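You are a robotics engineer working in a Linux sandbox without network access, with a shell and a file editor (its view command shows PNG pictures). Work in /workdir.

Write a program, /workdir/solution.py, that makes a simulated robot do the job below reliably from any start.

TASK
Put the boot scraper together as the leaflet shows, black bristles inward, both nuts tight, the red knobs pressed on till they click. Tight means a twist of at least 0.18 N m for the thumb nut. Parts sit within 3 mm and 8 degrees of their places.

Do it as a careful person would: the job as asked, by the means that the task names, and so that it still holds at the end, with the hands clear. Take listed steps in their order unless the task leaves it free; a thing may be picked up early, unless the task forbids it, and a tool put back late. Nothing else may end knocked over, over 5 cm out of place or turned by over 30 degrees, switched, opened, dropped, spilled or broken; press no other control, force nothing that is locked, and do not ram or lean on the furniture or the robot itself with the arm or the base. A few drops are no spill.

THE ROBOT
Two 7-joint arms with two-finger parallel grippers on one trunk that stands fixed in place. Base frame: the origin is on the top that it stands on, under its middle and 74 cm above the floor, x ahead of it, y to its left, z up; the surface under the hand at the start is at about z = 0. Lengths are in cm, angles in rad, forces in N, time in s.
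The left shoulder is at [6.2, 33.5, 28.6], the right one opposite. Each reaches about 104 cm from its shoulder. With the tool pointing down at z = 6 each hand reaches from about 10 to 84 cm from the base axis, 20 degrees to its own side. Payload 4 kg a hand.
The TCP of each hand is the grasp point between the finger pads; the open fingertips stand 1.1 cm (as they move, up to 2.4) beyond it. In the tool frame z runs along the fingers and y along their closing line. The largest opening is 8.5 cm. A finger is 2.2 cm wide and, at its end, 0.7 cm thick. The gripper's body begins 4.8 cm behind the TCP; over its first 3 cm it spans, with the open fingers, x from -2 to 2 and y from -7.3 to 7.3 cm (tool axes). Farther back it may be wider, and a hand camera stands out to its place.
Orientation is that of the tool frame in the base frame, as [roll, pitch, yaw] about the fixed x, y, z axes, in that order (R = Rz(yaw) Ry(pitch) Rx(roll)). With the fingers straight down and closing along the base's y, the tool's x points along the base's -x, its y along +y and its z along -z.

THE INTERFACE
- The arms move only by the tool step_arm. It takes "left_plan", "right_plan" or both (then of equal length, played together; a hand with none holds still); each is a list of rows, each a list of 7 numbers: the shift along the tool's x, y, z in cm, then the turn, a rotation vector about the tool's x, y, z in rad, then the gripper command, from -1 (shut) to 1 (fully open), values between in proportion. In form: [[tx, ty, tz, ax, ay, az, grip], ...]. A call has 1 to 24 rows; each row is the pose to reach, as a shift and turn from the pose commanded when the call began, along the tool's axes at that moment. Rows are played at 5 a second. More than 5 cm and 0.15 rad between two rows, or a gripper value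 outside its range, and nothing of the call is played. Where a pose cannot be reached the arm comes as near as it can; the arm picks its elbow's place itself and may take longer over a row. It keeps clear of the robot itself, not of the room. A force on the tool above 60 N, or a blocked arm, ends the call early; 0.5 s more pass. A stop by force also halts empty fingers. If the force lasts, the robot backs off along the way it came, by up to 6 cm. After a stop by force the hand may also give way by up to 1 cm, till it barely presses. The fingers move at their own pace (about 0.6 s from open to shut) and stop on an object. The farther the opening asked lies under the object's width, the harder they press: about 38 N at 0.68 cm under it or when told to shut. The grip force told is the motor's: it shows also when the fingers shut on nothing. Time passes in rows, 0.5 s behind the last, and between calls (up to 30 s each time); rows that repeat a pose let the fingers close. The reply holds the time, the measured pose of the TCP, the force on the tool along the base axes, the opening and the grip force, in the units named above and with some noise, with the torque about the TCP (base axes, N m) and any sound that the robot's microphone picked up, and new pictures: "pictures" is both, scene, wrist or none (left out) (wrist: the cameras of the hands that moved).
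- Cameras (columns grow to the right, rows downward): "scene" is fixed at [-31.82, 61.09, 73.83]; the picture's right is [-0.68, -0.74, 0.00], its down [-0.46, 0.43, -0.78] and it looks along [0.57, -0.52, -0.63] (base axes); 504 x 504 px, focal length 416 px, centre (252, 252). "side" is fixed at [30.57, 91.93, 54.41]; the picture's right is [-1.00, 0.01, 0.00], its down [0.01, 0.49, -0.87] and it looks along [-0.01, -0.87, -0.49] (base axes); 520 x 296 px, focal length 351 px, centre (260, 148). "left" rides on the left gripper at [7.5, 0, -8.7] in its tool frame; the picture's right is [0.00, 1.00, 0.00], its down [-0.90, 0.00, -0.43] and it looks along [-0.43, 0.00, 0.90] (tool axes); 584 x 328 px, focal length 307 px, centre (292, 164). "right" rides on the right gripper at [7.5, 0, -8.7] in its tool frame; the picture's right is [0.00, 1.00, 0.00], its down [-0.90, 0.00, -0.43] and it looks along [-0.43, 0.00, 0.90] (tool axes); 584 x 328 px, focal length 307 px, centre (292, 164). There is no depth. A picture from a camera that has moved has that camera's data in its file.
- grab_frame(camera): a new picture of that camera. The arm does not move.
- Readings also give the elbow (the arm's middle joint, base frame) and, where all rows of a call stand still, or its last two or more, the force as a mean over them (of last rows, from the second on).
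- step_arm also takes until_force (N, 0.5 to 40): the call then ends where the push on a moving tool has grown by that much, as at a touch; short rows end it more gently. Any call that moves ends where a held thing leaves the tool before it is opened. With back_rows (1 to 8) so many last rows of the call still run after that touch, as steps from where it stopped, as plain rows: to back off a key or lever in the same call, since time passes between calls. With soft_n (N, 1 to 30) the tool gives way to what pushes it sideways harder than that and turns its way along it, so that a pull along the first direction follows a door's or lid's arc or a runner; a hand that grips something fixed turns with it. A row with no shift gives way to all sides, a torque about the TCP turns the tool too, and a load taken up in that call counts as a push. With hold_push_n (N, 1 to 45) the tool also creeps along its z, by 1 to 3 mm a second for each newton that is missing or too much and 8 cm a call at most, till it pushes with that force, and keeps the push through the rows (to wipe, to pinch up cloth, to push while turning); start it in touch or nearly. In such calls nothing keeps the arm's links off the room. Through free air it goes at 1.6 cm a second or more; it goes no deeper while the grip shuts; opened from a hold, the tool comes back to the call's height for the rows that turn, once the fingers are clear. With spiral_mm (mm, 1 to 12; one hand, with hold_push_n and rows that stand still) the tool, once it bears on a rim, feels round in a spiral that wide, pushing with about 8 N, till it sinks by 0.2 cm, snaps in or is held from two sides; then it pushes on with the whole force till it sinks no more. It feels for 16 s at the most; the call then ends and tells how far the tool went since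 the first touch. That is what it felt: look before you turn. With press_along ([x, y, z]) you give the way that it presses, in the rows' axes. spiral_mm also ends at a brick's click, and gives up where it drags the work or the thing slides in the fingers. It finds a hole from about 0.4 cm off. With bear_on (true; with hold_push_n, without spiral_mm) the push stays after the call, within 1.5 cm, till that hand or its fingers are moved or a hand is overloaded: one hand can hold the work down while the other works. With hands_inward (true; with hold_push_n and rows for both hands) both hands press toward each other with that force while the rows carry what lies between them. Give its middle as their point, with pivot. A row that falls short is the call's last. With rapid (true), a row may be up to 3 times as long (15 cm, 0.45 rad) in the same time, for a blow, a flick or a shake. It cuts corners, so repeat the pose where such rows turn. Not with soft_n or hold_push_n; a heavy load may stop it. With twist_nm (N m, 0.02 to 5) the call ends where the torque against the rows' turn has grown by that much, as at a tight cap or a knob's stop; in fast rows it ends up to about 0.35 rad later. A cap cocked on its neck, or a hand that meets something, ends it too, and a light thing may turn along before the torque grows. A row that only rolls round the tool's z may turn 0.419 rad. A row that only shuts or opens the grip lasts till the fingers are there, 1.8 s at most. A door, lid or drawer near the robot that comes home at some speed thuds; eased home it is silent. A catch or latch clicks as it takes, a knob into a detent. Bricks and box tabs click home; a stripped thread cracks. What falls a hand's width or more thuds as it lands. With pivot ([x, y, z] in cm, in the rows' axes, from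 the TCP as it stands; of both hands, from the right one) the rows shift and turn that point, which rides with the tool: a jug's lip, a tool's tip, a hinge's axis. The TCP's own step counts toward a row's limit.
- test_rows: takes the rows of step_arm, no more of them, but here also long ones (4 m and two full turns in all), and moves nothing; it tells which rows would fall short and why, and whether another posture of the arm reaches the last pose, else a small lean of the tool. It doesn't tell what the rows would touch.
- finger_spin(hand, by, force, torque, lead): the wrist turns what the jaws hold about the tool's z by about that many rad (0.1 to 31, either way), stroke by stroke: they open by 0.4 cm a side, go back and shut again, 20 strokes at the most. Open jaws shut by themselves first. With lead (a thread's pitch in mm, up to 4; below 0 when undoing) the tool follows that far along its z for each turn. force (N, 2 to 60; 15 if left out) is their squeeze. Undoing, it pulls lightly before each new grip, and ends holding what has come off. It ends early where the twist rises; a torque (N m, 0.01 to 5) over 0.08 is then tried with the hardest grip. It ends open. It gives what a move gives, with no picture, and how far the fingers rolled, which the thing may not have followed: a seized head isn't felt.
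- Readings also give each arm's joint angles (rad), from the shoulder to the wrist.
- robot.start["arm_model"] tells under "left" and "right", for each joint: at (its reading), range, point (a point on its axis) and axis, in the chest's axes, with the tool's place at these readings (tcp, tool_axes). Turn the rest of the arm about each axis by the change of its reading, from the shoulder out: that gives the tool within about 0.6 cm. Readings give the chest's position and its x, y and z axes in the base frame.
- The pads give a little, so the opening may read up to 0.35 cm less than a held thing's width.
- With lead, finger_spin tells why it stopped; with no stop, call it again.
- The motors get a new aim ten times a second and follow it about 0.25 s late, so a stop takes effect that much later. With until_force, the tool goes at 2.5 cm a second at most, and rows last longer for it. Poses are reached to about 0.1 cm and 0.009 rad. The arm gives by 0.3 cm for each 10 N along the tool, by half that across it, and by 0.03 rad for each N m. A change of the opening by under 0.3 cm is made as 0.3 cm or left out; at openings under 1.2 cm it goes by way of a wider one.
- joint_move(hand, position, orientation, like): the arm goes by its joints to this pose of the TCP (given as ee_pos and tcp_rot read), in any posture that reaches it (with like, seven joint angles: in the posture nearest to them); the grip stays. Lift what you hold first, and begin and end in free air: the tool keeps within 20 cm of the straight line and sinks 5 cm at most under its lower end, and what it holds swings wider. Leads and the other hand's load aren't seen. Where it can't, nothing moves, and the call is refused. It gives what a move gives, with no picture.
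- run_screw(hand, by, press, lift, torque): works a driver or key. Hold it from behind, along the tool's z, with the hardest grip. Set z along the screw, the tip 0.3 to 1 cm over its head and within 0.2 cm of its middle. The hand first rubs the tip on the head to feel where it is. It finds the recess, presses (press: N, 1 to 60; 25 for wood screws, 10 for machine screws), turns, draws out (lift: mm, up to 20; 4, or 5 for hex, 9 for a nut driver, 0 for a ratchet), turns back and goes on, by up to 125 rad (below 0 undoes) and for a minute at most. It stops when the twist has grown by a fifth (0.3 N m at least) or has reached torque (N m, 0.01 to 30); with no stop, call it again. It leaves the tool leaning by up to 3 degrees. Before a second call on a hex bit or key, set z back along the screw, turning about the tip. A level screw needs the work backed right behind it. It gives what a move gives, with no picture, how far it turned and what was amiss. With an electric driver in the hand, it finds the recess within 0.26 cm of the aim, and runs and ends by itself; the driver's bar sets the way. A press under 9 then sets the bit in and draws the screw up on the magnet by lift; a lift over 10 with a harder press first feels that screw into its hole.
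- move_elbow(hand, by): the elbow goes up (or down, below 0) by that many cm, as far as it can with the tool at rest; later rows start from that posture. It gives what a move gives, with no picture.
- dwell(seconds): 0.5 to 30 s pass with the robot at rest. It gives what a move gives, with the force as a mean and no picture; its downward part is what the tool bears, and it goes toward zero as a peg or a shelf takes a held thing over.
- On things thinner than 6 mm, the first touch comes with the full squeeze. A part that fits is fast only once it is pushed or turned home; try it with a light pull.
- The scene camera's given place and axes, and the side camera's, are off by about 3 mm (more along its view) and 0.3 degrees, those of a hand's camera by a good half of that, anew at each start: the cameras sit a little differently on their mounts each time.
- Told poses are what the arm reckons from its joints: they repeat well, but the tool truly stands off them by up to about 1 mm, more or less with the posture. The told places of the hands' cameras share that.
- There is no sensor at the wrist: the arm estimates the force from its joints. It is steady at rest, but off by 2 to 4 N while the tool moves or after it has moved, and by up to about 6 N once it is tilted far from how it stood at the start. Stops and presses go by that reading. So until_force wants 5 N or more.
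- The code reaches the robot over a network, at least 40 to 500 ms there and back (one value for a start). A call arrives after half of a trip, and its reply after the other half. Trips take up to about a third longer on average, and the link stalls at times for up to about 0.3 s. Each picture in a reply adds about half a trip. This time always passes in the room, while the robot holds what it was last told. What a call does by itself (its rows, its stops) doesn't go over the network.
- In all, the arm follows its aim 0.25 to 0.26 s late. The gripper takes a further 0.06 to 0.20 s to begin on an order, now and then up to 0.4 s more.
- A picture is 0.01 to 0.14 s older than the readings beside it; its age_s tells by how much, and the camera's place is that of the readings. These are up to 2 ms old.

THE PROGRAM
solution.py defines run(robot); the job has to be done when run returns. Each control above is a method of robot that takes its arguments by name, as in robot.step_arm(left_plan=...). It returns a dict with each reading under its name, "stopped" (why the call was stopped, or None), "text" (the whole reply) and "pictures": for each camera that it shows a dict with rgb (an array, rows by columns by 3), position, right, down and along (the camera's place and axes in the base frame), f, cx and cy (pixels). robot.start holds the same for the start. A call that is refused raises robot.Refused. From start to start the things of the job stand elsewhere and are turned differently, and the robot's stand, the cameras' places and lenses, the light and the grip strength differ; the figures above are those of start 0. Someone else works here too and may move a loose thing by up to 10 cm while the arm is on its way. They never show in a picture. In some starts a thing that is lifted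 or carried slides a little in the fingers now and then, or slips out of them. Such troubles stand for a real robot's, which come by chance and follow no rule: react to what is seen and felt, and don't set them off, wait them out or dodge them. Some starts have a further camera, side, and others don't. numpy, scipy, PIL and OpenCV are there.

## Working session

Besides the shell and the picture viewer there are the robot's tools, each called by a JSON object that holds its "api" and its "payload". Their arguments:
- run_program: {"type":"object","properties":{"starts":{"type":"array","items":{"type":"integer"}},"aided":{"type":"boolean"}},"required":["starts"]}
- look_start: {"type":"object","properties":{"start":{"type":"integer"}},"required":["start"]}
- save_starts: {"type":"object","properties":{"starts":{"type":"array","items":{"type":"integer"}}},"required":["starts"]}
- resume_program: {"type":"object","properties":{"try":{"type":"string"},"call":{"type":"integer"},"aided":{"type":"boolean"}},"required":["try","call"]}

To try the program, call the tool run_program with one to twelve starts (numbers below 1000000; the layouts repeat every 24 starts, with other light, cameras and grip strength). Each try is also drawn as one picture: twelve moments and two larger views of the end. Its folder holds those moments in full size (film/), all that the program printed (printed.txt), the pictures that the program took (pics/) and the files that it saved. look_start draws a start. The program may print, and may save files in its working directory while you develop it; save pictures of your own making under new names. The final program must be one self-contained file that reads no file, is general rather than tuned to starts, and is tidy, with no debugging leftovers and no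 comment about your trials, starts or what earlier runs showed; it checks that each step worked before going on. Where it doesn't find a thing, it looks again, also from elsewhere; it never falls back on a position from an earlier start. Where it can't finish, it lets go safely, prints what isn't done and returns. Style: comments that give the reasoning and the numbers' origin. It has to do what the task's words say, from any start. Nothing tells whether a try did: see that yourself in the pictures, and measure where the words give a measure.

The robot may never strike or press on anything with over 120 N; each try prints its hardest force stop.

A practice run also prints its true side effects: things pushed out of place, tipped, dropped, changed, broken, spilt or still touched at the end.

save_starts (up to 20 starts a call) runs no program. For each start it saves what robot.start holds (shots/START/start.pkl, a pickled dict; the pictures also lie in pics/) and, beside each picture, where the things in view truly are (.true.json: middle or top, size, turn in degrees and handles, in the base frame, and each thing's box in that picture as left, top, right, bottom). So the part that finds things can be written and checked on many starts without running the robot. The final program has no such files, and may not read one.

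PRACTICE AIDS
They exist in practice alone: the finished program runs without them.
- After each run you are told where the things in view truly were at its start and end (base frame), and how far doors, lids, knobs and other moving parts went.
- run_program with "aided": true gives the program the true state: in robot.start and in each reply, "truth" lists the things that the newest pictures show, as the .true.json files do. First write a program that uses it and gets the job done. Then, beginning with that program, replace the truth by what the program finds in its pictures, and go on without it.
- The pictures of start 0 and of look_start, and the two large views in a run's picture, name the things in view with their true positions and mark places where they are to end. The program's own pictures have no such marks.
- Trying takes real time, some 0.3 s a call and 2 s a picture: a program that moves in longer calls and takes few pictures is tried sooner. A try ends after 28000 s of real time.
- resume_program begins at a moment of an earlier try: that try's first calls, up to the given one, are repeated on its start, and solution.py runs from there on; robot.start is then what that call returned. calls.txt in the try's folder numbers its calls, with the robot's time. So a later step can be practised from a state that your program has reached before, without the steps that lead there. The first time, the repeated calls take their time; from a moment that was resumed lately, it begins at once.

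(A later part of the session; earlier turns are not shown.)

{"api": "run_program", "payload": {"starts": [490,492,493,494,495,496,497,498,499,500,501,502], "aided": true}}

```text
start 490: the program ran to its end; ended at 1538 s after 805 calls; force stops 0; side effects: none; picture: runs/029_start490/film.png
truly, at the start (base frame, cm): sole brush middle [28.6, 25.2, 3.4], turned 93.0 degrees; sole brush middle [12.9, 14.9, 2.2], turned -167.0 degrees; sole brush middle [19.8, 35.9, 3.4], turned -113.0 degrees; clamp bar middle [39.9, 28.0, 3.5], turned -90.0 degrees; clamp bar middle [45.5, 28.0, 3.5], turned 90.0 degrees; side brush middle [49.9, -28.7, 2.9], turned -20.0 degrees; side brush middle [34.3, -32.1, 2.9], turned 29.0 degrees; side brush middle [32.4, -21.0, 2.9], turned -88.0 degrees; side brush middle [46.3, -40.1, 2.9], turned -82.0 degrees; thumb nut middle [12.4, -17.3, 0.8], turned 159.0 degrees; red knob middle [24.5, -29.6, 2.3], turned 50.0 degrees; thumb nut middle [22.2, -37.6, 2.0], turned -121.0 degrees; red knob middle [14.9, -25.2, 1.1], turned 42.0 degrees; boot scraper leaflet middle [61.3, 1.0, 13.3], turned -90.0 degrees; boot scraper base middle [34.0, 1.0, 8.3], turned -90.0 degrees; boot scraper board middle [34.0, 1.0, 1.0], turned -90.0 degrees
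truly, at the end (base frame, cm): sole brush middle [34.1, -4.0, 4.6], turned 90.0 degrees; sole brush middle [34.1, 1.1, 4.6], turned 90.0 degrees; sole brush middle [34.1, 6.0, 4.6], turned -90.0 degrees; clamp bar middle [26.1, 1.1, 4.9], turned -90.0 degrees; clamp bar middle [42.0, 1.0, 4.9], turned 90.0 degrees; side brush middle [34.0, 12.0, 9.1], turned -90.0 degrees; side brush middle [34.0, -9.8, 12.5], turned 90.0 degrees; side brush middle [34.0, 11.9, 12.5], turned -89.0 degrees; side brush middle [34.1, -9.8, 9.1], turned 90.0 degrees; thumb nut middle [25.6, 1.0, 4.5], turned 125.0 degrees; red knob middle [34.0, -11.2, 15.4], turned 25.0 degrees; thumb nut middle [42.4, 1.0, 4.5], turned -173.0 degrees; red knob middle [34.0, 13.2, 15.4], turned 60.0 degrees; blue football shirt middle [31.6, 55.0, 4.2], its own corners (two of the hem, then the upper outer ends) [[25.2, 55.7, 0.6], [33.1, 57.4, 0.5], [34.4, 47.6, 3.0], [26.0, 60.1, 0.5]], the middle of its top edge [40.8, 49.0, 0.6], 15% lying open; small laundry basket middle [31.5, 54.5, 4.3], turned -90.0 degrees
Setback: the fingers met something on their way to a side brush.
The boot scraper is put together.
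sim 1538 real 2359

start 492: the program ran to its end; ended at 1568 s after 814 calls; force stops 0; side effects: none; picture: runs/029_start492/film.png
truly, at the start (base frame, cm): sole brush middle [14.4, -2.1, 3.1], turned 59.0 degrees; sole brush middle [18.4, 22.8, 3.4], turned 81.0 degrees; sole brush middle [25.2, 36.8, 3.4], turned 115.0 degrees; clamp bar middle [39.9, 28.0, 3.5], turned -90.0 degrees; clamp bar middle [45.5, 28.0, 3.5], turned 90.0 degrees; side brush middle [33.0, -25.6, 2.9], turned 89.0 degrees; side brush middle [30.2, -36.5, 2.9], turned -180.0 degrees; side brush middle [50.1, -39.4, 2.9], turned -161.0 degrees; side brush middle [37.9, -36.4, 2.9], turned 170.0 degrees; thumb nut middle [17.9, -18.5, 2.0], turned 103.0 degrees; red knob middle [15.2, -23.9, 1.1], turned 63.0 degrees; thumb nut middle [19.2, -42.8, 2.0], turned 32.0 degrees; red knob middle [20.2, -33.8, 2.3], turned 6.0 degrees; boot scraper leaflet middle [61.3, 1.0, 13.3], turned -90.0 degrees; boot scraper base middle [34.0, 1.0, 8.3], turned -90.0 degrees; boot scraper board middle [34.0, 1.0, 1.0], turned -90.0 degrees
truly, at the end (base frame, cm): sole brush middle [34.1, 6.0, 4.6], turned 90.0 degrees; sole brush middle [34.1, -3.9, 4.6], turned 90.0 degrees; sole brush middle [34.0, 1.0, 4.6], turned 90.0 degrees; clamp bar middle [26.1, 1.1, 4.9], turned -90.0 degrees; clamp bar middle [42.0, 1.0, 4.9], turned 90.0 degrees; side brush middle [34.0, -9.9, 12.5], turned 90.0 degrees; side brush middle [34.1, 11.9, 9.1], turned -90.0 degrees; side brush middle [34.0, -9.8, 9.1], turned 90.0 degrees; side brush middle [34.0, 11.9, 12.5], turned -90.0 degrees; thumb nut middle [42.4, 1.0, 4.5], turned 76.0 degrees; red knob middle [34.0, -11.2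, 15.4], turned 61.0 degrees; thumb nut middle [25.6, 1.0, 4.5], turned -45.0 degrees; red knob middle [34.0, 13.2, 15.4], turned -8.0 degrees; blue football shirt middle [31.6, 55.0, 4.2], its own corners (two of the hem, then the upper outer ends) [[25.2, 55.7, 0.6], [33.1, 57.4, 0.5], [34.4, 47.6, 3.0], [26.0, 60.1, 0.5]], the middle of its top edge [40.8, 49.0, 0.6], 15% lying open; small laundry basket middle [31.5, 54.5, 4.3], turned -90.0 degrees
The boot scraper is put together.
sim 1568 real 2389

start 493: the program ran to its end; ended at 1348 s after 773 calls; force stops 0; side effects: none; picture: runs/029_start493/film.png
truly, at the start (base frame, cm): sole brush middle [12.8, 17.6, 2.2], turned 20.0 degrees; sole brush middle [25.4, 32.6, 3.4], turned -106.0 degrees; sole brush middle [27.0, 46.0, 3.4], turned -90.0 degrees; clamp bar middle [39.9, 38.0, 3.5], turned -90.0 degrees; clamp bar middle [45.5, 38.0, 3.5], turned 90.0 degrees; side brush middle [37.6, -12.1, 2.9], turned -135.0 degrees; side brush middle [33.6, -30.3, 2.9], turned 67.0 degrees; side brush middle [49.0, -17.7, 2.9], turned -8.0 degrees; side brush middle [48.1, -34.0, 2.5], turned 98.0 degrees; thumb nut middle [21.7, -6.7, 2.0], turned -130.0 degrees; red knob middle [17.6, -31.9, 2.3], turned 177.0 degrees; thumb nut middle [16.0, -22.1, 1.1], turned 63.0 degrees; red knob middle [25.5, -20.0, 2.3], turned 176.0 degrees; boot scraper base middle [34.0, 11.0, 8.3], turned -90.0 degrees; boot scraper leaflet middle [61.3, 11.0, 13.3], turned -90.0 degrees; boot scraper board middle [34.0, 11.0, 1.0], turned -90.0 degrees
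truly, at the end (base frame, cm): sole brush middle [34.0, 11.1, 4.6], turned 90.0 degrees; sole brush middle [34.0, 16.1, 4.6], turned -90.0 degrees; sole brush middle [34.1, 6.1, 4.6], turned -90.0 degrees; clamp bar middle [26.1, 11.2, 4.9], turned -90.0 degrees; clamp bar middle [41.9, 11.1, 4.9], turned 90.0 degrees; side brush middle [34.0, 22.0, 9.1], turned -90.0 degrees; side brush middle [34.0, 0.2, 9.1], turned 90.0 degrees; side brush middle [34.0, 22.0, 12.5], turned -90.0 degrees; side brush middle [34.0, 0.2, 12.5], turned 90.0 degrees; thumb nut middle [42.4, 11.1, 4.5], turned -149.0 degrees; red knob middle [34.0, -1.1, 15.4], turned 157.0 degrees; thumb nut middle [25.6, 11.1, 4.5], turned 6.0 degrees; red knob middle [34.0, 23.3, 15.4], turned 125.0 degrees; blue football shirt middle [31.6, 65.0, 4.2], its own corners (two of the hem, then the upper outer ends) [[25.2, 65.7, 0.6], [33.1, 67.4, 0.5], [34.4, 57.6, 3.0], [26.0, 70.1, 0.5]], the middle of its top edge [40.8, 59.0, 0.6], 15% lying open; small laundry basket middle [31.5, 64.5, 4.3], turned -90.0 degrees
The boot scraper is put together.
sim 1348 real 2230

start 494: the program ran to its end; ended at 1554 s after 893 calls; force stops 0; side effects: none; picture: runs/029_start494/film.png
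truly, at the start (base frame, cm): sole brush middle [13.7, 13.0, 2.9], turned 33.0 degrees; sole brush middle [26.5, 30.9, 3.4], turned 88.0 degrees; sole brush middle [27.0, 36.0, 3.4], turned -90.0 degrees; clamp bar middle [39.9, 28.0, 3.5], turned -90.0 degrees; clamp bar middle [45.5, 28.0, 3.5], turned 90.0 degrees; side brush middle [31.5, -25.7, 2.9], turned -104.0 degrees; side brush middle [33.5, -39.5, 2.9], turned -99.0 degrees; side brush middle [51.5, -30.1, 2.8], turned -86.0 degrees; side brush middle [46.4, -44.2, 2.7], turned -38.0 degrees; thumb nut middle [30.0, -17.8, 2.0], turned -176.0 degrees; red knob middle [17.9, -39.5, 2.3], turned -34.0 degrees; thumb nut middle [14.9, -34.5, 0.8], turned -100.0 degrees; red knob middle [12.1, -22.4, 1.1], turned -150.0 degrees; boot scraper leaflet middle [61.3, 1.0, 13.3], turned -90.0 degrees; boot scraper base middle [34.0, 1.0, 8.3], turned -90.0 degrees; boot scraper board middle [34.0, 1.0, 1.0], turned -90.0 degrees
truly, at the end (base frame, cm): sole brush middle [34.0, 6.0, 4.6], turned 90.0 degrees; sole brush middle [33.9, -4.0, 4.6], turned -90.0 degrees; sole brush middle [34.1, 1.1, 4.6], turned -90.0 degrees; clamp bar middle [41.9, 1.0, 4.9], turned 90.0 degrees; clamp bar middle [26.1, 1.0, 4.9], turned -90.0 degrees; side brush middle [34.1, 12.0, 9.1], turned -90.0 degrees; side brush middle [34.0, -9.8, 9.1], turned 90.0 degrees; side brush middle [34.1, -9.8, 12.5], turned 90.0 degrees; side brush middle [33.9, 11.9, 12.5], turned -90.0 degrees; thumb nut middle [42.4, 1.0, 4.5], turned -175.0 degrees; red knob middle [34.0, 13.2, 15.4], turned -35.0 degrees; thumb nut middle [25.6, 1.0, 4.5], turned -90.0 degrees; red knob middle [34.0, -11.2, 15.4], turned 127.0 degrees; blue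 football shirt middle [31.6, 55.0, 4.2], its own corners (two of the hem, then the upper outer ends) [[25.2, 55.7, 0.6], [33.1, 57.4, 0.5], [34.4, 47.6, 3.0], [26.0, 60.1, 0.5]], the middle of its top edge [40.8, 49.0, 0.6], 15% lying open; small laundry basket middle [31.5, 54.5, 4.3], turned -90.0 degrees
The boot scraper is put together.
sim 1554 real 2338

start 495: the program ran to its end; ended at 5600 s after 2521 calls; force stops 0; side effects: none; picture: runs/029_start495/film.png
truly, at the start (base frame, cm): sole brush middle [24.1, 31.9, 3.4], turned -107.0 degrees; sole brush middle [27.0, 39.0, 3.4], turned -90.0 degrees; sole brush middle [20.2, 45.5, 3.4], turned 74.0 degrees; clamp bar middle [39.9, 38.0, 3.5], turned -90.0 degrees; clamp bar middle [45.5, 38.0, 3.5], turned 90.0 degrees; side brush middle [30.2, -12.5, 2.9], turned -180.0 degrees; side brush middle [31.4, -31.8, 2.9], turned 107.0 degrees; side brush middle [43.2, -12.8, 2.9], turned -174.0 degrees; side brush middle [50.0, -30.7, 2.9], turned -31.0 degrees; thumb nut middle [12.2, -7.0, 0.8], turned 169.0 degrees; red knob middle [19.6, -18.7, 2.3], turned -46.0 degrees; thumb nut middle [12.0, -14.0, 0.8], turned -71.0 degrees; red knob middle [13.0, -27.2, 1.1], turned 110.0 degrees; boot scraper leaflet middle [61.3, 11.0, 13.3], turned -90.0 degrees; boot scraper base middle [34.0, 11.0, 8.3], turned -90.0 degrees; boot scraper board middle [34.0, 11.0, 1.0], turned -90.0 degrees
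truly, at the end (base frame, cm): sole brush middle [34.0, 6.1, 4.6], turned -90.0 degrees; sole brush middle [34.0, 16.1, 4.6], turned -90.0 degrees; sole brush middle [34.0, 11.2, 4.6], turned 90.0 degrees; clamp bar middle [26.1, 11.1, 4.9], turned -90.0 degrees; clamp bar middle [41.8, 11.0, 4.9], turned 90.0 degrees; side brush middle [30.2, -12.4, 2.9], turned -180.0 degrees; side brush middle [31.4, -31.8, 2.9], turned 107.0 degrees; side brush middle [43.2, -12.8, 2.9], turned -174.0 degrees; side brush middle [50.0, -30.7, 2.9], turned -31.0 degrees; thumb nut middle [25.5, 11.2, 4.5], turned -176.0 degrees; red knob middle [19.6, -18.6, 2.3], turned -46.0 degrees; thumb nut middle [42.4, 11.1, 4.5], turned 166.0 degrees; red knob middle [13.0, -27.2, 1.1], turned 110.0 degrees; blue football shirt middle [31.6, 65.0, 4.2], its own corners (two of the hem, then the upper outer ends) [[25.2, 65.7, 0.6], [33.1, 67.4, 0.5], [34.4, 57.6, 3.0], [26.0, 70.1, 0.5]], the middle of its top edge [40.8, 59.0, 0.6], 15% lying open; small laundry basket middle [31.5, 64.5, 4.3], turned -90.0 degrees
Setback: a sole brush has slid in the fingers.
Setback: a thumb nut slipped from the fingers.
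Setback: no thumb nut can be grasped.
Setback: no thumb nut can be grasped.
Setback: no thumb nut can be grasped.
Setback: a thumb nut doesn't sit in its place.
Setback: no thumb nut can be grasped.
Setback: a nut doesn't get tight.
Setback: a nut doesn't get tight.
Setback: a nut doesn't get tight.
Setback: a nut doesn't get tight.
Setback: no hand reaches the thumb nut.
Setback: a nut doesn't get tight.
Setback: a nut doesn't get tight.
Setback: a nut doesn't get tight.
Setback: a nut doesn't get tight.
Setback: no hand reaches the thumb nut.
Setback: a nut doesn't get tight.
Setback: a nut doesn't get tight.
Setback: a nut doesn't get tight.
Setback: a nut doesn't get tight.
Not done: tighten a thumb nut, put on a side brush, put on a side brush, put on a side brush, put on a side brush, put on a red knob, put on a red knob.
sim 5600 real 8113

start 496: the program ran to its end; ended at 2139 s after 945 calls; force stops 0; side effects: none; picture: runs/029_start496/film.png
truly, at the start (base frame, cm): sole brush middle [13.8, 5.1, 2.9], turned 152.0 degrees; sole brush middle [18.2, 19.4, 3.4], turned 83.0 degrees; sole brush middle [21.8, 35.1, 3.4], turned -64.0 degrees; clamp bar middle [39.9, 28.0, 3.5], turned -90.0 degrees; clamp bar middle [45.5, 28.0, 3.5], turned 90.0 degrees; side brush middle [30.9, -21.1, 2.9], turned 11.0 degrees; side brush middle [30.2, -36.5, 2.9], turned -180.0 degrees; side brush middle [41.7, -22.5, 2.9], turned -180.0 degrees; side brush middle [49.1, -36.5, 2.9], turned 124.0 degrees; thumb nut middle [18.2, -16.4, 2.0], turned -37.0 degrees; red knob middle [21.4, -35.5, 2.3], turned -17.0 degrees; thumb nut middle [15.0, -42.8, 0.8], turned 85.0 degrees; red knob middle [18.2, -27.2, 2.3], turned 165.0 degrees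; boot scraper leaflet middle [61.3, 1.0, 13.3], turned -90.0 degrees; boot scraper base middle [34.0, 1.0, 8.3], turned -90.0 degrees; boot scraper board middle [34.0, 1.0, 1.0], turned -90.0 degrees
truly, at the end (base frame, cm): sole brush middle [33.9, 6.0, 4.6], turned 90.0 degrees; sole brush middle [34.0, 1.0, 4.6], turned 90.0 degrees; sole brush middle [33.9, -4.0, 4.6], turned 90.0 degrees; clamp bar middle [42.0, 0.9, 4.9], turned 90.0 degrees; clamp bar middle [26.1, 1.1, 4.9], turned -90.0 degrees; side brush middle [34.0, 11.9, 9.1], turned -90.0 degrees; side brush middle [34.0, -9.8, 12.5], turned 90.0 degrees; side brush middle [34.0, -9.9, 9.1], turned 90.0 degrees; side brush middle [33.9, 11.9, 12.5], turned -90.0 degrees; thumb nut middle [42.4, 1.0, 4.5], turned -62.0 degrees; red knob middle [34.0, 13.2, 15.4], turned -42.0 degrees; thumb nut middle [25.6, 1.0, 4.5], turned 8.0 degrees; red knob middle [34.0, -11.2, 15.4], turned -166.0 degrees; blue football shirt middle [31.6, 55.0, 4.2], its own corners (two of the hem, then the upper outer ends) [[25.2, 55.7, 0.6], [33.1, 57.4, 0.5], [34.4, 47.6, 3.0], [26.0, 60.1, 0.5]], the middle of its top edge [40.8, 49.0, 0.6], 15% lying open; small laundry basket middle [31.5, 54.5, 4.3], turned -90.0 degrees
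Setback: a sole brush has slid in the fingers.
Setback: a sole brush has slid in the fingers.
Setback: the fingers met something on their way to a thumb nut.
Setback: a side brush slipped from the fingers.
Setback: a side brush slipped from the fingers.
The boot scraper is put together.
sim 2138 real 2835

start 497: the program ran to its end; ended at 1431 s after 818 calls; force stops 0; side effects: none; picture: runs/029_start497/film.png
truly, at the start (base frame, cm): sole brush middle [12.4, 19.8, 3.0], turned -103.0 degrees; sole brush middle [25.5, 33.6, 3.4], turned 85.0 degrees; sole brush middle [23.4, 46.8, 3.4], turned 66.0 degrees; clamp bar middle [39.9, 38.0, 3.5], turned -90.0 degrees; clamp bar middle [45.5, 38.0, 3.5], turned 90.0 degrees; side brush middle [30.2, -12.5, 2.9], turned -180.0 degrees; side brush middle [39.5, -31.2, 2.9], turned 149.0 degrees; side brush middle [40.3, -14.8, 2.9], turned -103.0 degrees; side brush middle [50.5, -30.6, 2.9], turned -173.0 degrees; thumb nut middle [14.1, -7.4, 0.8], turned 89.0 degrees; red knob middle [19.3, -28.1, 2.3], turned -85.0 degrees; thumb nut middle [24.1, -16.8, 2.0], turned 86.0 degrees; red knob middle [13.0, -28.1, 1.1], turned -3.0 degrees; boot scraper base middle [34.0, 11.0, 8.3], turned -90.0 degrees; boot scraper leaflet middle [61.3, 11.0, 13.3], turned -90.0 degrees; boot scraper board middle [34.0, 11.0, 1.0], turned -90.0 degrees
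truly, at the end (base frame, cm): sole brush middle [33.9, 16.0, 4.6], turned 90.0 degrees; sole brush middle [34.0, 6.0, 4.6], turned 90.0 degrees; sole brush middle [34.1, 11.0, 4.6], turned 90.0 degrees; clamp bar middle [26.1, 11.0, 4.9], turned -90.0 degrees; clamp bar middle [41.9, 10.9, 4.9], turned 90.0 degrees; side brush middle [34.1, 0.1, 9.1], turned 90.0 degrees; side brush middle [34.0, 21.9, 12.5], turned -90.0 degrees; side brush middle [33.9, 21.9, 9.1], turned -93.0 degrees; side brush middle [34.0, 0.1, 12.5], turned 90.0 degrees; thumb nut middle [25.6, 11.0, 4.5], turned 80.0 degrees; red knob middle [34.0, -1.2, 15.4], turned -85.0 degrees; thumb nut middle [42.4, 11.0, 4.5], turned 106.0 degrees; red knob middle [34.0, 23.2, 15.4], turned 142.0 degrees; blue football shirt middle [31.6, 65.0, 4.2], its own corners (two of the hem, then the upper outer ends) [[25.2, 65.7, 0.6], [33.1, 67.4, 0.5], [34.4, 57.6, 3.0], [26.0, 70.1, 0.5]], the middle of its top edge [40.8, 59.0, 0.6], 15% lying open; small laundry basket middle [31.5, 64.5, 4.3], turned -90.0 degrees
The boot scraper is put together.
sim 1431 real 2261

start 498: the program ran to its end; ended at 1380 s after 799 calls; force stops 0; side effects: none; picture: runs/029_start498/film.png
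truly, at the start (base frame, cm): sole brush middle [22.0, 37.0, 3.4], turned -90.0 degrees; sole brush middle [15.4, 43.2, 3.4], turned 81.0 degrees; sole brush middle [17.0, 51.6, 3.4], turned -108.0 degrees; clamp bar middle [34.9, 43.0, 3.5], turned -90.0 degrees; clamp bar middle [40.5, 43.0, 3.5], turned 90.0 degrees; side brush middle [28.2, -15.2, 2.9], turned -18.0 degrees; side brush middle [26.5, -29.4, 2.6], turned -122.0 degrees; side brush middle [36.7, -7.5, 2.9], turned -180.0 degrees; side brush middle [45.6, -22.4, 2.9], turned -152.0 degrees; thumb nut middle [20.8, -14.7, 2.0], turned 74.0 degrees; red knob middle [12.7, -18.0, 2.3], turned -150.0 degrees; thumb nut middle [11.0, -6.6, 1.2], turned 90.0 degrees; red knob middle [14.4, -11.8, 2.3], turned -112.0 degrees; boot scraper leaflet middle [56.3, 16.0, 13.3], turned -90.0 degrees; boot scraper base middle [29.0, 16.0, 8.3], turned -90.0 degrees; boot scraper board middle [29.0, 16.0, 1.0], turned -90.0 degrees
truly, at the end (base frame, cm): sole brush middle [29.0, 16.1, 4.6], turned -90.0 degrees; sole brush middle [29.1, 21.1, 4.6], turned 90.0 degrees; sole brush middle [29.1, 11.1, 4.6], turned -90.0 degrees; clamp bar middle [21.1, 16.1, 4.9], turned -90.0 degrees; clamp bar middle [36.9, 16.0, 4.9], turned 90.0 degrees; side brush middle [28.9, 27.0, 9.1], turned -90.0 degrees; side brush middle [28.9, 5.2, 12.5], turned 90.0 degrees; side brush middle [29.0, 5.2, 9.1], turned 90.0 degrees; side brush middle [29.0, 26.9, 12.5], turned -90.0 degrees; thumb nut middle [37.4, 16.0, 4.5], turned 133.0 degrees; red knob middle [29.0, 28.3, 15.4], turned -50.0 degrees; thumb nut middle [20.6, 16.1, 4.5], turned 53.0 degrees; red knob middle [29.0, 3.9, 15.4], turned -102.0 degrees; blue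 football shirt middle [26.6, 70.0, 4.2], its own corners (two of the hem, then the upper outer ends) [[20.2, 70.7, 0.6], [28.1, 72.4, 0.5], [29.4, 62.6, 3.0], [21.0, 75.1, 0.5]], the middle of its top edge [35.8, 64.0, 0.6], 15% lying open; small laundry basket middle [26.5, 69.5, 4.3], turned -90.0 degrees
The boot scraper is put together.
sim 1380 real 2233

start 499: the program ran to its end; ended at 1234 s after 658 calls; force stops 0; side effects: none; picture: runs/029_start499/film.png
truly, at the start (base frame, cm): sole brush middle [27.0, 32.0, 3.4], turned -90.0 degrees; sole brush middle [27.0, 39.0, 3.4], turned -90.0 degrees; sole brush middle [22.4, 45.2, 3.4], turned -95.0 degrees; clamp bar middle [40.0, 38.0, 3.5], turned -90.0 degrees; clamp bar middle [45.5, 38.0, 3.5], turned 90.0 degrees; side brush middle [31.0, -21.3, 2.9], turned 3.0 degrees; side brush middle [52.4, -21.0, 2.5], turned -5.0 degrees; side brush middle [41.7, -12.5, 2.9], turned 180.0 degrees; side brush middle [41.7, -26.5, 2.9], turned 180.0 degrees; thumb nut middle [12.6, -6.1, 0.8], turned 176.0 degrees; red knob middle [14.5, -31.4, 1.1], turned 64.0 degrees; thumb nut middle [17.5, -21.6, 2.0], turned -22.0 degrees; red knob middle [24.8, -27.4, 2.3], turned 83.0 degrees; boot scraper leaflet middle [61.3, 11.0, 13.3], turned -90.0 degrees; boot scraper base middle [34.0, 11.0, 8.3], turned -90.0 degrees; boot scraper board middle [34.0, 11.0, 1.0], turned -90.0 degrees
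truly, at the end (base frame, cm): sole brush middle [28.3, 38.0, 3.4], turned -30.0 degrees; sole brush middle [34.1, 11.0, 4.6], turned -90.0 degrees; sole brush middle [33.7, 6.5, 4.8], turned -1.0 degrees; clamp bar middle [40.0, 38.0, 3.5], turned -90.0 degrees; clamp bar middle [45.6, 38.0, 3.5], turned 90.0 degrees; side brush middle [31.0, -21.3, 2.9], turned 3.0 degrees; side brush middle [52.4, -21.0, 2.5], turned -5.0 degrees; side brush middle [41.7, -12.5, 2.9], turned 180.0 degrees; side brush middle [41.7, -26.5, 2.9], turned 180.0 degrees; thumb nut middle [12.6, -6.1, 0.8], turned 176.0 degrees; red knob middle [14.5, -31.4, 1.1], turned 64.0 degrees; thumb nut middle [17.5, -21.6, 2.0], turned -22.0 degrees; red knob middle [24.8, -27.4, 2.3], turned 83.0 degrees; blue football shirt middle [31.6, 65.0, 4.2], its own corners (two of the hem, then the upper outer ends) [[25.2, 65.7, 0.6], [33.1, 67.4, 0.5], [34.4, 57.6, 3.0], [26.1, 70.1, 0.5]], the middle of its top edge [40.9, 59.0, 0.6], 15% lying open; small laundry basket middle [31.5, 64.5, 4.3], turned -90.0 degrees
Setback: a sole brush slipped from the fingers.
Setback: a sole brush slipped from the fingers.
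Not done: put on a sole brush, put on a sole brush, put on a clamp bar, put on a clamp bar, put on a thumb nut, put on a thumb nut, put on a side brush, put on a side brush, put on a side brush, put on a side brush, put on a red knob, put on a red knob.
sim 1234 real 1645

start 500: the program ran to its end; ended at 5356 s after 2690 calls; force stops 0; side effects: none; picture: runs/029_start500/film.png
truly, at the start (base frame, cm): sole brush middle [19.9, 15.5, 3.4], turned 2.0 degrees; sole brush middle [27.0, 39.0, 3.4], turned -90.0 degrees; sole brush middle [27.0, 46.0, 3.4], turned -90.0 degrees; clamp bar middle [39.9, 38.0, 3.5], turned -90.0 degrees; clamp bar middle [45.5, 38.0, 3.5], turned 90.0 degrees; side brush middle [30.2, -12.5, 2.9], turned -180.0 degrees; side brush middle [30.2, -26.5, 2.9], turned -180.0 degrees; side brush middle [49.8, -22.7, 2.9], turned -46.0 degrees; side brush middle [38.6, -31.0, 2.9], turned 166.0 degrees; thumb nut middle [22.8, -8.8, 2.0], turned -52.0 degrees; red knob middle [17.2, -12.9, 2.3], turned -113.0 degrees; thumb nut middle [23.5, -14.3, 2.0], turned -81.0 degrees; red knob middle [18.7, -29.7, 2.3], turned 158.0 degrees; boot scraper leaflet middle [61.3, 11.0, 13.3], turned -90.0 degrees; boot scraper base middle [34.0, 11.0, 8.3], turned -90.0 degrees; boot scraper board middle [34.0, 11.0, 1.0], turned -90.0 degrees
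truly, at the end (base frame, cm): sole brush middle [34.0, 6.1, 4.6], turned 90.0 degrees; sole brush middle [34.0, 11.1, 4.6], turned -90.0 degrees; sole brush middle [34.0, 16.1, 4.6], turned -90.0 degrees; clamp bar middle [26.0, 11.2, 4.9], turned -90.0 degrees; clamp bar middle [41.9, 11.0, 4.9], turned 90.0 degrees; side brush middle [30.2, -12.5, 2.9], turned -180.0 degrees; side brush middle [30.2, -26.5, 2.9], turned -180.0 degrees; side brush middle [49.8, -22.7, 2.9], turned -46.0 degrees; side brush middle [38.6, -30.9, 2.9], turned 166.0 degrees; thumb nut middle [25.6, 11.1, 4.5], turned 178.0 degrees; red knob middle [17.2, -12.9, 2.3], turned -113.0 degrees; thumb nut middle [42.4, 11.1, 4.5], turned -169.0 degrees; red knob middle [18.7, -29.7, 2.3], turned 158.0 degrees; boot scraper base middle [34.0, 11.1, 8.3], turned -90.0 degrees; boot scraper board middle [34.0, 11.0, 1.0], turned -90.0 degrees; boot scraper leaflet middle [61.3, 11.0, 13.3], turned -90.0 degrees
Setback: a sole brush slipped from the fingers.
Setback: a clamp bar has slid in the fingers.
Setback: a thumb nut slipped from the fingers.
Setback: a thumb nut slipped from the fingers.
Setback: no thumb nut can be grasped.
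Setback: no thumb nut can be grasped.
Setback: something has been moved.
Setback: no thumb nut can be grasped.
Setback: no thumb nut can be grasped.
Setback: a thumb nut doesn't sit in its place.
Setback: no thumb nut can be grasped.
Setback: a thumb nut doesn't sit in its place.
Setback: a thumb nut doesn't sit in its place.
Setback: a nut doesn't get tight.
Setback: a nut doesn't get tight.
Setback: a nut doesn't get tight.
Setback: no hand reaches the thumb nut.
Setback: a nut doesn't get tight.
Setback: a nut doesn't get tight.
Setback: a nut doesn't get tight.
Setback: a nut doesn't get tight.
Setback: no hand reaches the thumb nut.
Setback: a nut doesn't get tight.
Setback: a nut doesn't get tight.
Setback: a nut doesn't get tight.
Traceback (most recent call last):
  File "solution.py", line 2254, in work
    step()
    ~~~~^^
  File "solution.py", line 2329, in g
    r=f(self,*a,**k)
  File "solution.py", line 2151, in tighten
    raise Setback("a nut doesn't get tight")
<run_path>.Setback: a nut doesn't get tight

During handling of the above exception, another exception occurred:

Traceback (most recent call last):
  File "solution.py", line 2363, in run
    try: _run(robot)
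         ~~~~^^^^^^^
  File "solution.py", line 2271, in run
    job.work()
    ~~~~~~~~^^
  File "solution.py", line 2259, in work
    print('Setback: %s.' % setback)
    ~~~~~^^^^^^^^^^^^^^^^^^^^^^^^^^
  File "solution.py", line 2360, in print
    if 'file' not in k and _S['setbacks']==25: raise RuntimeError('too many setbacks')
                                               ^^^^^^^^^^^^^^^^^^^^^^^^^^^^^^^^^^^^^^^
RuntimeError: too many setbacks

sim 5356 real 8207

start 501: the program ran to its end; ended at 1307 s after 790 calls; force stops 0; side effects: none; picture: runs/029_start501/film.png
truly, at the start (base frame, cm): sole brush middle [16.1, 2.4, 3.3], turned 85.0 degrees; sole brush middle [34.5, 13.5, 3.4], turned 8.0 degrees; sole brush middle [18.7, 14.6, 3.4], turned -85.0 degrees; clamp bar middle [39.9, 8.0, 3.5], turned -90.0 degrees; clamp bar middle [45.5, 8.0, 3.5], turned 90.0 degrees; side brush middle [30.2, -42.5, 2.9], turned -180.0 degrees; side brush middle [50.5, -60.0, 2.9], turned -158.0 degrees; side brush middle [42.5, -48.3, 2.9], turned -91.0 degrees; side brush middle [38.5, -60.5, 2.9], turned 161.0 degrees; thumb nut middle [28.7, -53.7, 2.0], turned -77.0 degrees; red knob middle [23.7, -61.0, 2.3], turned 21.0 degrees; thumb nut middle [12.6, -48.9, 0.8], turned 35.0 degrees; red knob middle [15.3, -60.2, 1.1], turned 96.0 degrees; boot scraper leaflet middle [61.3, -19.0, 13.3], turned -90.0 degrees; boot scraper base middle [34.0, -19.0, 8.3], turned -90.0 degrees; boot scraper board middle [34.0, -19.0, 1.0], turned -90.0 degrees
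truly, at the end (base frame, cm): sole brush middle [34.1, -13.9, 4.6], turned 90.0 degrees; sole brush middle [34.1, -18.9, 4.6], turned -90.0 degrees; sole brush middle [34.1, -23.9, 4.6], turned 90.0 degrees; clamp bar middle [42.0, -18.9, 4.9], turned 90.0 degrees; clamp bar middle [26.1, -18.9, 4.9], turned -90.0 degrees; side brush middle [34.0, -8.1, 12.5], turned -90.0 degrees; side brush middle [34.0, -8.0, 9.1], turned -91.0 degrees; side brush middle [34.0, -29.8, 12.5], turned 90.0 degrees; side brush middle [34.0, -29.8, 9.1], turned 90.0 degrees; thumb nut middle [25.6, -18.9, 4.5], turned -12.0 degrees; red knob middle [34.0, -6.7, 15.4], turned -153.0 degrees; thumb nut middle [42.4, -18.9, 4.5], turned 41.0 degrees; red knob middle [34.0, -31.1, 15.4], turned -122.0 degrees
The boot scraper is put together.
sim 1307 real 2097

start 502: the program ran to its end; ended at 1808 s after 897 calls; force stops 0; side effects: none; picture: runs/029_start502/film.png
truly, at the start (base frame, cm): sole brush middle [13.6, 6.3, 3.0], turned 111.0 degrees; sole brush middle [18.7, 23.0, 3.4], turned 102.0 degrees; sole brush middle [23.4, 35.2, 3.4], turned 5.0 degrees; clamp bar middle [39.9, 28.0, 3.5], turned -90.0 degrees; clamp bar middle [45.5, 28.0, 3.5], turned 90.0 degrees; side brush middle [30.2, -22.5, 2.9], turned -180.0 degrees; side brush middle [30.2, -36.5, 2.9], turned -180.0 degrees; side brush middle [42.9, -32.3, 2.9], turned -74.0 degrees; side brush middle [46.8, -44.5, 2.6], turned -136.0 degrees; thumb nut middle [12.2, -19.9, 0.8], turned 166.0 degrees; red knob middle [21.5, -32.0, 2.3], turned -90.0 degrees; thumb nut middle [15.4, -37.9, 1.3], turned -96.0 degrees; red knob middle [15.4, -29.8, 1.3], turned 91.0 degrees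; boot scraper leaflet middle [61.3, 1.0, 13.3], turned -90.0 degrees; boot scraper base middle [34.0, 1.0, 8.3], turned -90.0 degrees; boot scraper board middle [34.0, 1.0, 1.0], turned -90.0 degrees
truly, at the end (base frame, cm): sole brush middle [34.1, -4.0, 4.6], turned 90.0 degrees; sole brush middle [34.1, 1.0, 4.6], turned 90.0 degrees; sole brush middle [34.1, 6.0, 4.6], turned 90.0 degrees; clamp bar middle [26.1, 1.0, 4.9], turned -90.0 degrees; clamp bar middle [41.9, 0.9, 4.9], turned 90.0 degrees; side brush middle [34.1, 11.9, 9.1], turned -89.0 degrees; side brush middle [34.0, 11.9, 12.5], turned -89.0 degrees; side brush middle [34.1, -9.9, 9.1], turned 90.0 degrees; side brush middle [34.0, -9.9, 12.5], turned 90.0 degrees; thumb nut middle [42.4, 1.0, 4.5], turned 164.0 degrees; red knob middle [34.0, 13.2, 15.4], turned -111.0 degrees; thumb nut middle [25.6, 1.0, 4.5], turned -85.0 degrees; red knob middle [34.0, -11.2, 15.4], turned 76.0 degrees; blue football shirt middle [31.6, 55.0, 4.2], its own corners (two of the hem, then the upper outer ends) [[25.2, 55.7, 0.6], [33.1, 57.4, 0.5], [34.4, 47.6, 3.0], [26.0, 60.1, 0.5]], the middle of its top edge [40.8, 49.0, 0.6], 15% lying open; small laundry basket middle [31.5, 54.5, 4.3], turned -90.0 degrees
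Setback: something has been moved.
The boot scraper is put together.
sim 1808 real 2542
```

```bash
cd /workdir; for s in 495; do grep -v "step_\|joint \| view \|base_in" runs/029_start$s/log.txt | cut -c1-170 | sed -n '/take thumb nut/,$p' | head -90; done
```

```text
 476.6 take thumb nut left slant 2 open +1.4 hold [-0.    0.    3.21]
 493.0    take SETBACK a thumb nut slipped from the fingers
 493.0    move SETBACK a thumb nut slipped from the fingers
 493.0 PRINT Setback: a thumb nut slipped from the fingers.
 493.0 survey 
 517.8    survey -> base [33.97 11.12  0.  ] missing [0, 0, 0, 0, 0] cpu 15.2
 517.8 examine thumb nut at [-22.  -25.1   0.8] tilt 3
 541.0    examine -> thumb nut at [-22.  -25.1   0.8] tilt 2  cpu 1.1
 541.0 take thumb nut right slant 13 open +1.4 hold [-0.55  0.    3.14]
 559.7    in hand moved [-0.01 -0.01  0.  ] [-0.37 -1.9   0.11] 
 566.3 insert seat 5 right slant 13 open +0.6
 566.3    in hand moved [-0.02 -0.02 -0.07] [ 0.12  0.82 -0.04] 
 569.1    in hand moved [0.05 0.08 0.05] [ 0.09  0.15 -0.03] 
 574.8    insert -> True off [ 0.05 -0.07  0.55] cpu 0.8
 583.8    confirm -> True thumb nut  cpu 0.5
 583.8 tighten 
 885.1    measured_stroke -> 0.56 cpu 0.0
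 899.8    measured_stroke -> 0.48 cpu 0.0
 910.3    confirm -> True thumb nut  cpu 0.5
 910.3    tighten ->  cpu 1.3
 910.3 examine thumb nut at [-21.2 -14.4   1.2] tilt 158
 917.2    examine -> thumb nut at [-21.4 -14.2   0.8] tilt 178  cpu 1.0
 917.2 shove thumb nut at [-21.4 -14.2   0.8] tilt 178
 917.2    shove -> False cpu 0.0
 917.2 PRINT Setback: no thumb nut can be grasped.
 917.2 survey 
 984.9    survey -> base [33.94 11.13  0.  ] missing [0, 0, 0, 0, 0] cpu 55.4
 984.9 examine thumb nut at [-21.4 -14.4   0.6] tilt 13
1007.8    examine -> thumb nut at [-21.3 -14.3   0.8] tilt 179  cpu 1.1
1007.8 shove thumb nut at [-21.3 -14.3   0.8] tilt 179
1007.8    shove -> False cpu 0.0
1007.8 PRINT Setback: no thumb nut can be grasped.
1007.8 survey 
1078.3    survey -> base [33.94 11.11  0.  ] missing [0, 0, 0, 0, 0] cpu 62.6
1078.3 examine thumb nut at [-21.4 -14.5   1.1] tilt 153
1101.1    examine -> thumb nut at [-21.3 -14.3   0.9] tilt 179  cpu 1.1
1101.1 shove thumb nut at [-21.3 -14.3   0.9] tilt 179
1101.1    shove -> False cpu 0.0
1101.1 PRINT Setback: no thumb nut can be grasped.
1101.1 survey 
1171.3    survey -> base [33.91 11.08  0.  ] missing [0, 0, 0, 0, 0] cpu 66.6
1171.3 examine thumb nut at [-21.  -14.5   1.3] tilt 146
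1193.5    examine -> thumb nut at [-21.3 -14.2   0.4] tilt 1  cpu 1.1
1193.5 take thumb nut right slant 1 open +1.4 hold [-0.    0.    3.01]
1218.3    in hand moved [ 0.09 -0.    0.04] [ 0.03  0.54 -0.  ] err [-0.03  0.04 -0.46] tilt 0/180
1221.8 insert seat 6 right slant 1 open +1.4
1221.8    in hand moved [-0.04  0.05 -0.02] [-0.12  0.23  0.  ] err [-0.01  0.01 -0.47] tilt 0/180
1224.7    in hand moved [-0.   -0.03  0.02] [ 0.15 -0.18 -0.  ] err [-0.    0.05 -0.42] tilt 1/179
1230.4    insert -> True off [ 0.12  0.05 -0.43] cpu 0.8
1250.1    confirm -> False thumb nut err [-0.09 -0.03  0.6 ] tilt 0/180 cpu 2.1
1250.1    fit SETBACK a thumb nut doesn't sit in its place
1250.1    move SETBACK a thumb nut doesn't sit in its place
1250.1 PRINT Setback: a thumb nut doesn't sit in its place.
1250.1 survey 
1321.5    survey -> base [33.95 11.11  0.  ] missing [0, 0, 0, 0, 0] cpu 56.5
1321.5 examine thumb nut at [-8.4  0.1  4.1] tilt 7
1348.3    examine -> thumb nut at [-8.3 -0.   4.6] tilt 179 err [ 0.02 -0.02  0.09] tilt 179/180 cpu 2.2
1348.3 shove thumb nut at [-8.3 -0.   4.6] tilt 179
1348.3    shove -> False cpu 11.0
1348.3 PRINT Setback: no thumb nut can be grasped.
1348.3 survey 
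1434.1    survey -> base [33.96 11.12  0.  ] missing [0, 0, 0, 0, 0] cpu 53.0
1434.1 examine thumb nut at [-8.3 -0.   4.6] tilt 154
1459.9    examine -> thumb nut at [-8.4 -0.   4.1] tilt 0 err [ 0.   -0.01 -0.45] tilt 0/180 cpu 2.3
1459.9 tighten 
1490.0    tighten SETBACK a nut doesn't get tight
1490.0 PRINT Setback: a nut doesn't get tight.
1490.0 survey 
1557.7    survey -> base [33.99 11.08  0.  ] missing [0, 0, 0, 0, 0] cpu 44.6
1586.5    confirm -> False thumb nut err [-0.01  0.07  0.6 ] tilt 0/180 cpu 1.9
1602.1    confirm -> False thumb nut err [-0.01  0.07  0.3 ] tilt 0/180 cpu 2.0
1612.9    confirm -> True thumb nut err [-0.01  0.07 -0.  ] tilt 0/180 cpu 1.2
1612.9 tighten 
1658.1    tighten SETBACK a nut doesn't get tight
1658.1 PRINT Setback: a nut doesn't get tight.
1658.1 survey 
1725.3    survey -> base [33.99 11.09  0.  ] missing [0, 0, 0, 0, 0] cpu 48.4
1764.9    confirm -> False thumb nut err [-0.01  0.09  0.6 ] tilt 0/180 cpu 2.0
1779.5    confirm -> False thumb nut err [-0.01  0.09  0.3 ] tilt 0/180 cpu 2.0
1787.2    confirm -> True thumb nut err [-0.01  0.09 -0.  ] tilt 0/180 cpu 0.5
1787.2 tighten 
2223.3    tighten SETBACK a nut doesn't get tight
2223.3 PRINT Setback: a nut doesn't get tight.
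2223.3 survey 
2285.1    survey -> base [33.95 11.1   0.  ] missing [0, 0, 0, 0, 0] cpu 55.4
2326.5    confirm -> False thumb nut err [-0.05  0.08  0.6 ] tilt 0/180 cpu 2.2
2343.8    confirm -> False thumb nut err [-0.05  0.08  0.3 ] tilt 0/180 cpu 1.9
2351.5    confirm -> True thumb nut err [-0.05  0.08 -0.  ] tilt 0/180 cpu 0.6
2351.5 tighten 
2785.3    tighten SETBACK a nut doesn't get tight
```

```bash
cd /workdir && for s in 499; do grep -v "step_\|joint \| view \|base_in" runs/029_start$s/log.txt | cut -c1-170 | head -70; done
```

```text
   0.0 survey 
  27.0    survey -> base [33.98 10.99  0.  ] missing [0, 0, 0, 0, 0] cpu 16.7
  27.0 examine sole brush at [-6.9 28.   3.4] tilt 0
  51.5    examine -> sole brush at [-6.8 28.1  3.3] tilt 0 err [ 0.1   0.02 -0.11] tilt 0/0 cpu 1.3
  51.5 take sole brush left slant 20 open +1.4 hold [-3.8   0.    3.21]
  66.8    in hand moved [-0.06  0.   -0.05] [ 0.19 -0.69 -0.29] err [ 0.02  0.07 -0.07] tilt 1/0
  73.5 insert seat 0 left slant 19 open +1.4
  73.5    in hand moved [ 0.04 -0.01  0.06] [-0.02  1.44 -0.52] err [ 0.11  0.03 -0.09] tilt 2/1
  75.2    in hand moved [-0.02 -0.01 -0.06] [-0.24 -0.52  0.33] err [ 0.09  0.01 -0.08] tilt 1/1
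  76.5 tuck_in 
  83.0    insert -> True off [ 0.17 -0.08 -0.06] cpu 0.8
  90.5    confirm -> True sole brush err [-0.12 -0.01 -0.  ] tilt 0/0 cpu 0.5
  90.5 examine sole brush at [-11.5  34.2   3.4] tilt 1
  99.2    examine -> sole brush at [-11.4  34.2   3.2] tilt 0 err [ 0.05 -0.01 -0.2 ] tilt 0/0 cpu 1.4
  99.2 take sole brush left slant 20 open +1.4 hold [-3.8   0.    3.21]
 117.0    in hand moved [-0.09 -0.01 -0.08] [-0.09 -0.27  0.05] err [ 0.05 -0.02 -0.09] tilt 1/0
 121.7    fit SETBACK a sole brush slipped from the fingers
 121.7    move SETBACK a sole brush slipped from the fingers
 121.7 PRINT Setback: a sole brush slipped from the fingers.
 121.7 survey 
 140.2    survey -> base [34.16 10.99  0.  ] missing [0, 0, 0, 0, 0] cpu 14.9
 160.9    confirm -> True sole brush err [ 0.06 -0.01 -0.  ] tilt 0/0 cpu 0.4
 160.9 examine sole brush at [-0.3 -4.4  4.7] tilt 90
 164.7    examine -> sole brush at [-0.4 -4.5  4.8] tilt 90 err [ 0.09  0.03 -0.02] tilt 90/90 cpu 1.2
 164.7 examine sole brush at [-7.1 21.   3.4] tilt 0
 180.1    examine -> sole brush at [-7.1 21.   3.3] tilt 0 err [ 0.07 -0.   -0.1 ] tilt 0/0 cpu 0.9
 180.1 take sole brush left slant 20 open +1.4 hold [-3.8   0.    3.21]
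 199.5    in hand moved [-0.11  0.02 -0.05] [ 0.54 -1.06 -0.24] err [ 0.02 -0.03 -0.02] tilt 1/0
 199.5 put_down 
 210.0    put_down ->  cpu 0.4
 210.0 examine sole brush at [-0.4 -4.5  4.8] tilt 90
 215.4    examine -> sole brush at [-0.4 -4.5  4.7] tilt 90 err [ 0.07 -0.01 -0.08] tilt 90/90 cpu 1.0
 215.4 examine sole brush at [-9.1 26.9  3.4] tilt 1
 225.8    examine -> sole brush at [-8.9 27.   3.3] tilt 0 err [ 0.11  0.03 -0.09] tilt 0/0 cpu 1.1
 225.8 take sole brush left slant 20 open +1.4 hold [-3.8   0.    3.21]
 245.6    in hand moved [-0.12  0.    0.01] [ 0.1  -0.06 -0.01] err [-0.02  0.1  -0.07] tilt 1/0
 245.6 put_down 
 255.4    put_down ->  cpu 0.5
 255.4 examine sole brush at [-0.3 -4.6  4.7] tilt 91
 262.8    examine -> sole brush at [-0.4 -4.5  4.7] tilt 90 err [ 0.1   0.01 -0.09] tilt 90/90 cpu 1.2
 262.8 examine sole brush at [-9.1 26.9  3.4] tilt 1
 274.3    examine -> sole brush at [-8.9 27.1  3.2] tilt 0 err [ 0.1   0.05 -0.16] tilt 0/0 cpu 1.1
 274.3 take sole brush left slant 20 open +1.4 hold [-3.8   0.    3.21]
 293.5    in hand moved [-0.04  0.02 -0.04] [0.55 0.   0.11] err [ 0.11 -0.   -0.04] tilt 1/0
 293.5 put_down 
 303.1    put_down ->  cpu 0.4
 303.1 examine sole brush at [-0.3 -4.6  4.7] tilt 91
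 309.8    examine -> sole brush at [-0.4 -4.5  4.7] tilt 90 err [ 0.1   0.02 -0.1 ] tilt 90/90 cpu 1.6
 309.8 examine sole brush at [-9.1 26.9  3.4] tilt 0
 320.7    examine -> sole brush at [-8.9 27.   3.4] tilt 0 err [0.15 0.02 0.  ] tilt 0/0 cpu 1.2
 320.7 take sole brush left slant 20 open +1.4 hold [-3.8   0.    3.21]
 340.3    in hand moved [-0.1   0.01 -0.02] [ 0.3  -0.72 -0.34] err [-0.02  0.12  0.04] tilt 0/0
 340.3 put_down 
 349.9    put_down ->  cpu 0.5
 349.9 examine sole brush at [-0.3 -4.8  4.7] tilt 91
 355.2    examine -> sole brush at [-0.4 -4.5  4.7] tilt 90 err [ 0.04  0.04 -0.06] tilt 90/90 cpu 1.5
 355.2 examine sole brush at [-9.  27.1  3.4] tilt 0
 366.7    examine -> sole brush at [-8.9 27.   3.2] tilt 0 err [ 0.06  0.11 -0.18] tilt 0/0 cpu 2.1
 366.7 take sole brush left slant 20 open +1.4 hold [-3.8   0.    3.21]
 385.9    in hand moved [-0.06 -0.   -0.04] [ 0.08  0.12 -0.34] err [ 0.02  0.08 -0.08] tilt 1/1
 385.9 put_down 
 395.4    put_down ->  cpu 0.4
 395.4 examine sole brush at [-0.4 -4.5  4.7] tilt 90
 403.4    examine -> sole brush at [-0.3 -4.5  4.7] tilt 90 err [ 0.13  0.03 -0.11] tilt 90/90 cpu 1.4
 403.4 examine sole brush at [-9.1 26.9  3.4] tilt 1
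 413.9    examine -> sole brush at [-8.9 27.   3.3] tilt 0 err [ 0.11  0.03 -0.08] tilt 0/0 cpu 1.8
 413.9 take sole brush left slant 20 open +1.4 hold [-3.8   0.    3.21]
 434.5    in hand moved [-0.04  0.   -0.02] [ 0.16 -0.22  0.06] err [ 0.08  0.01 -0.05] tilt 0/0
 434.5 put_down 
 444.1    put_down ->  cpu 0.4
```

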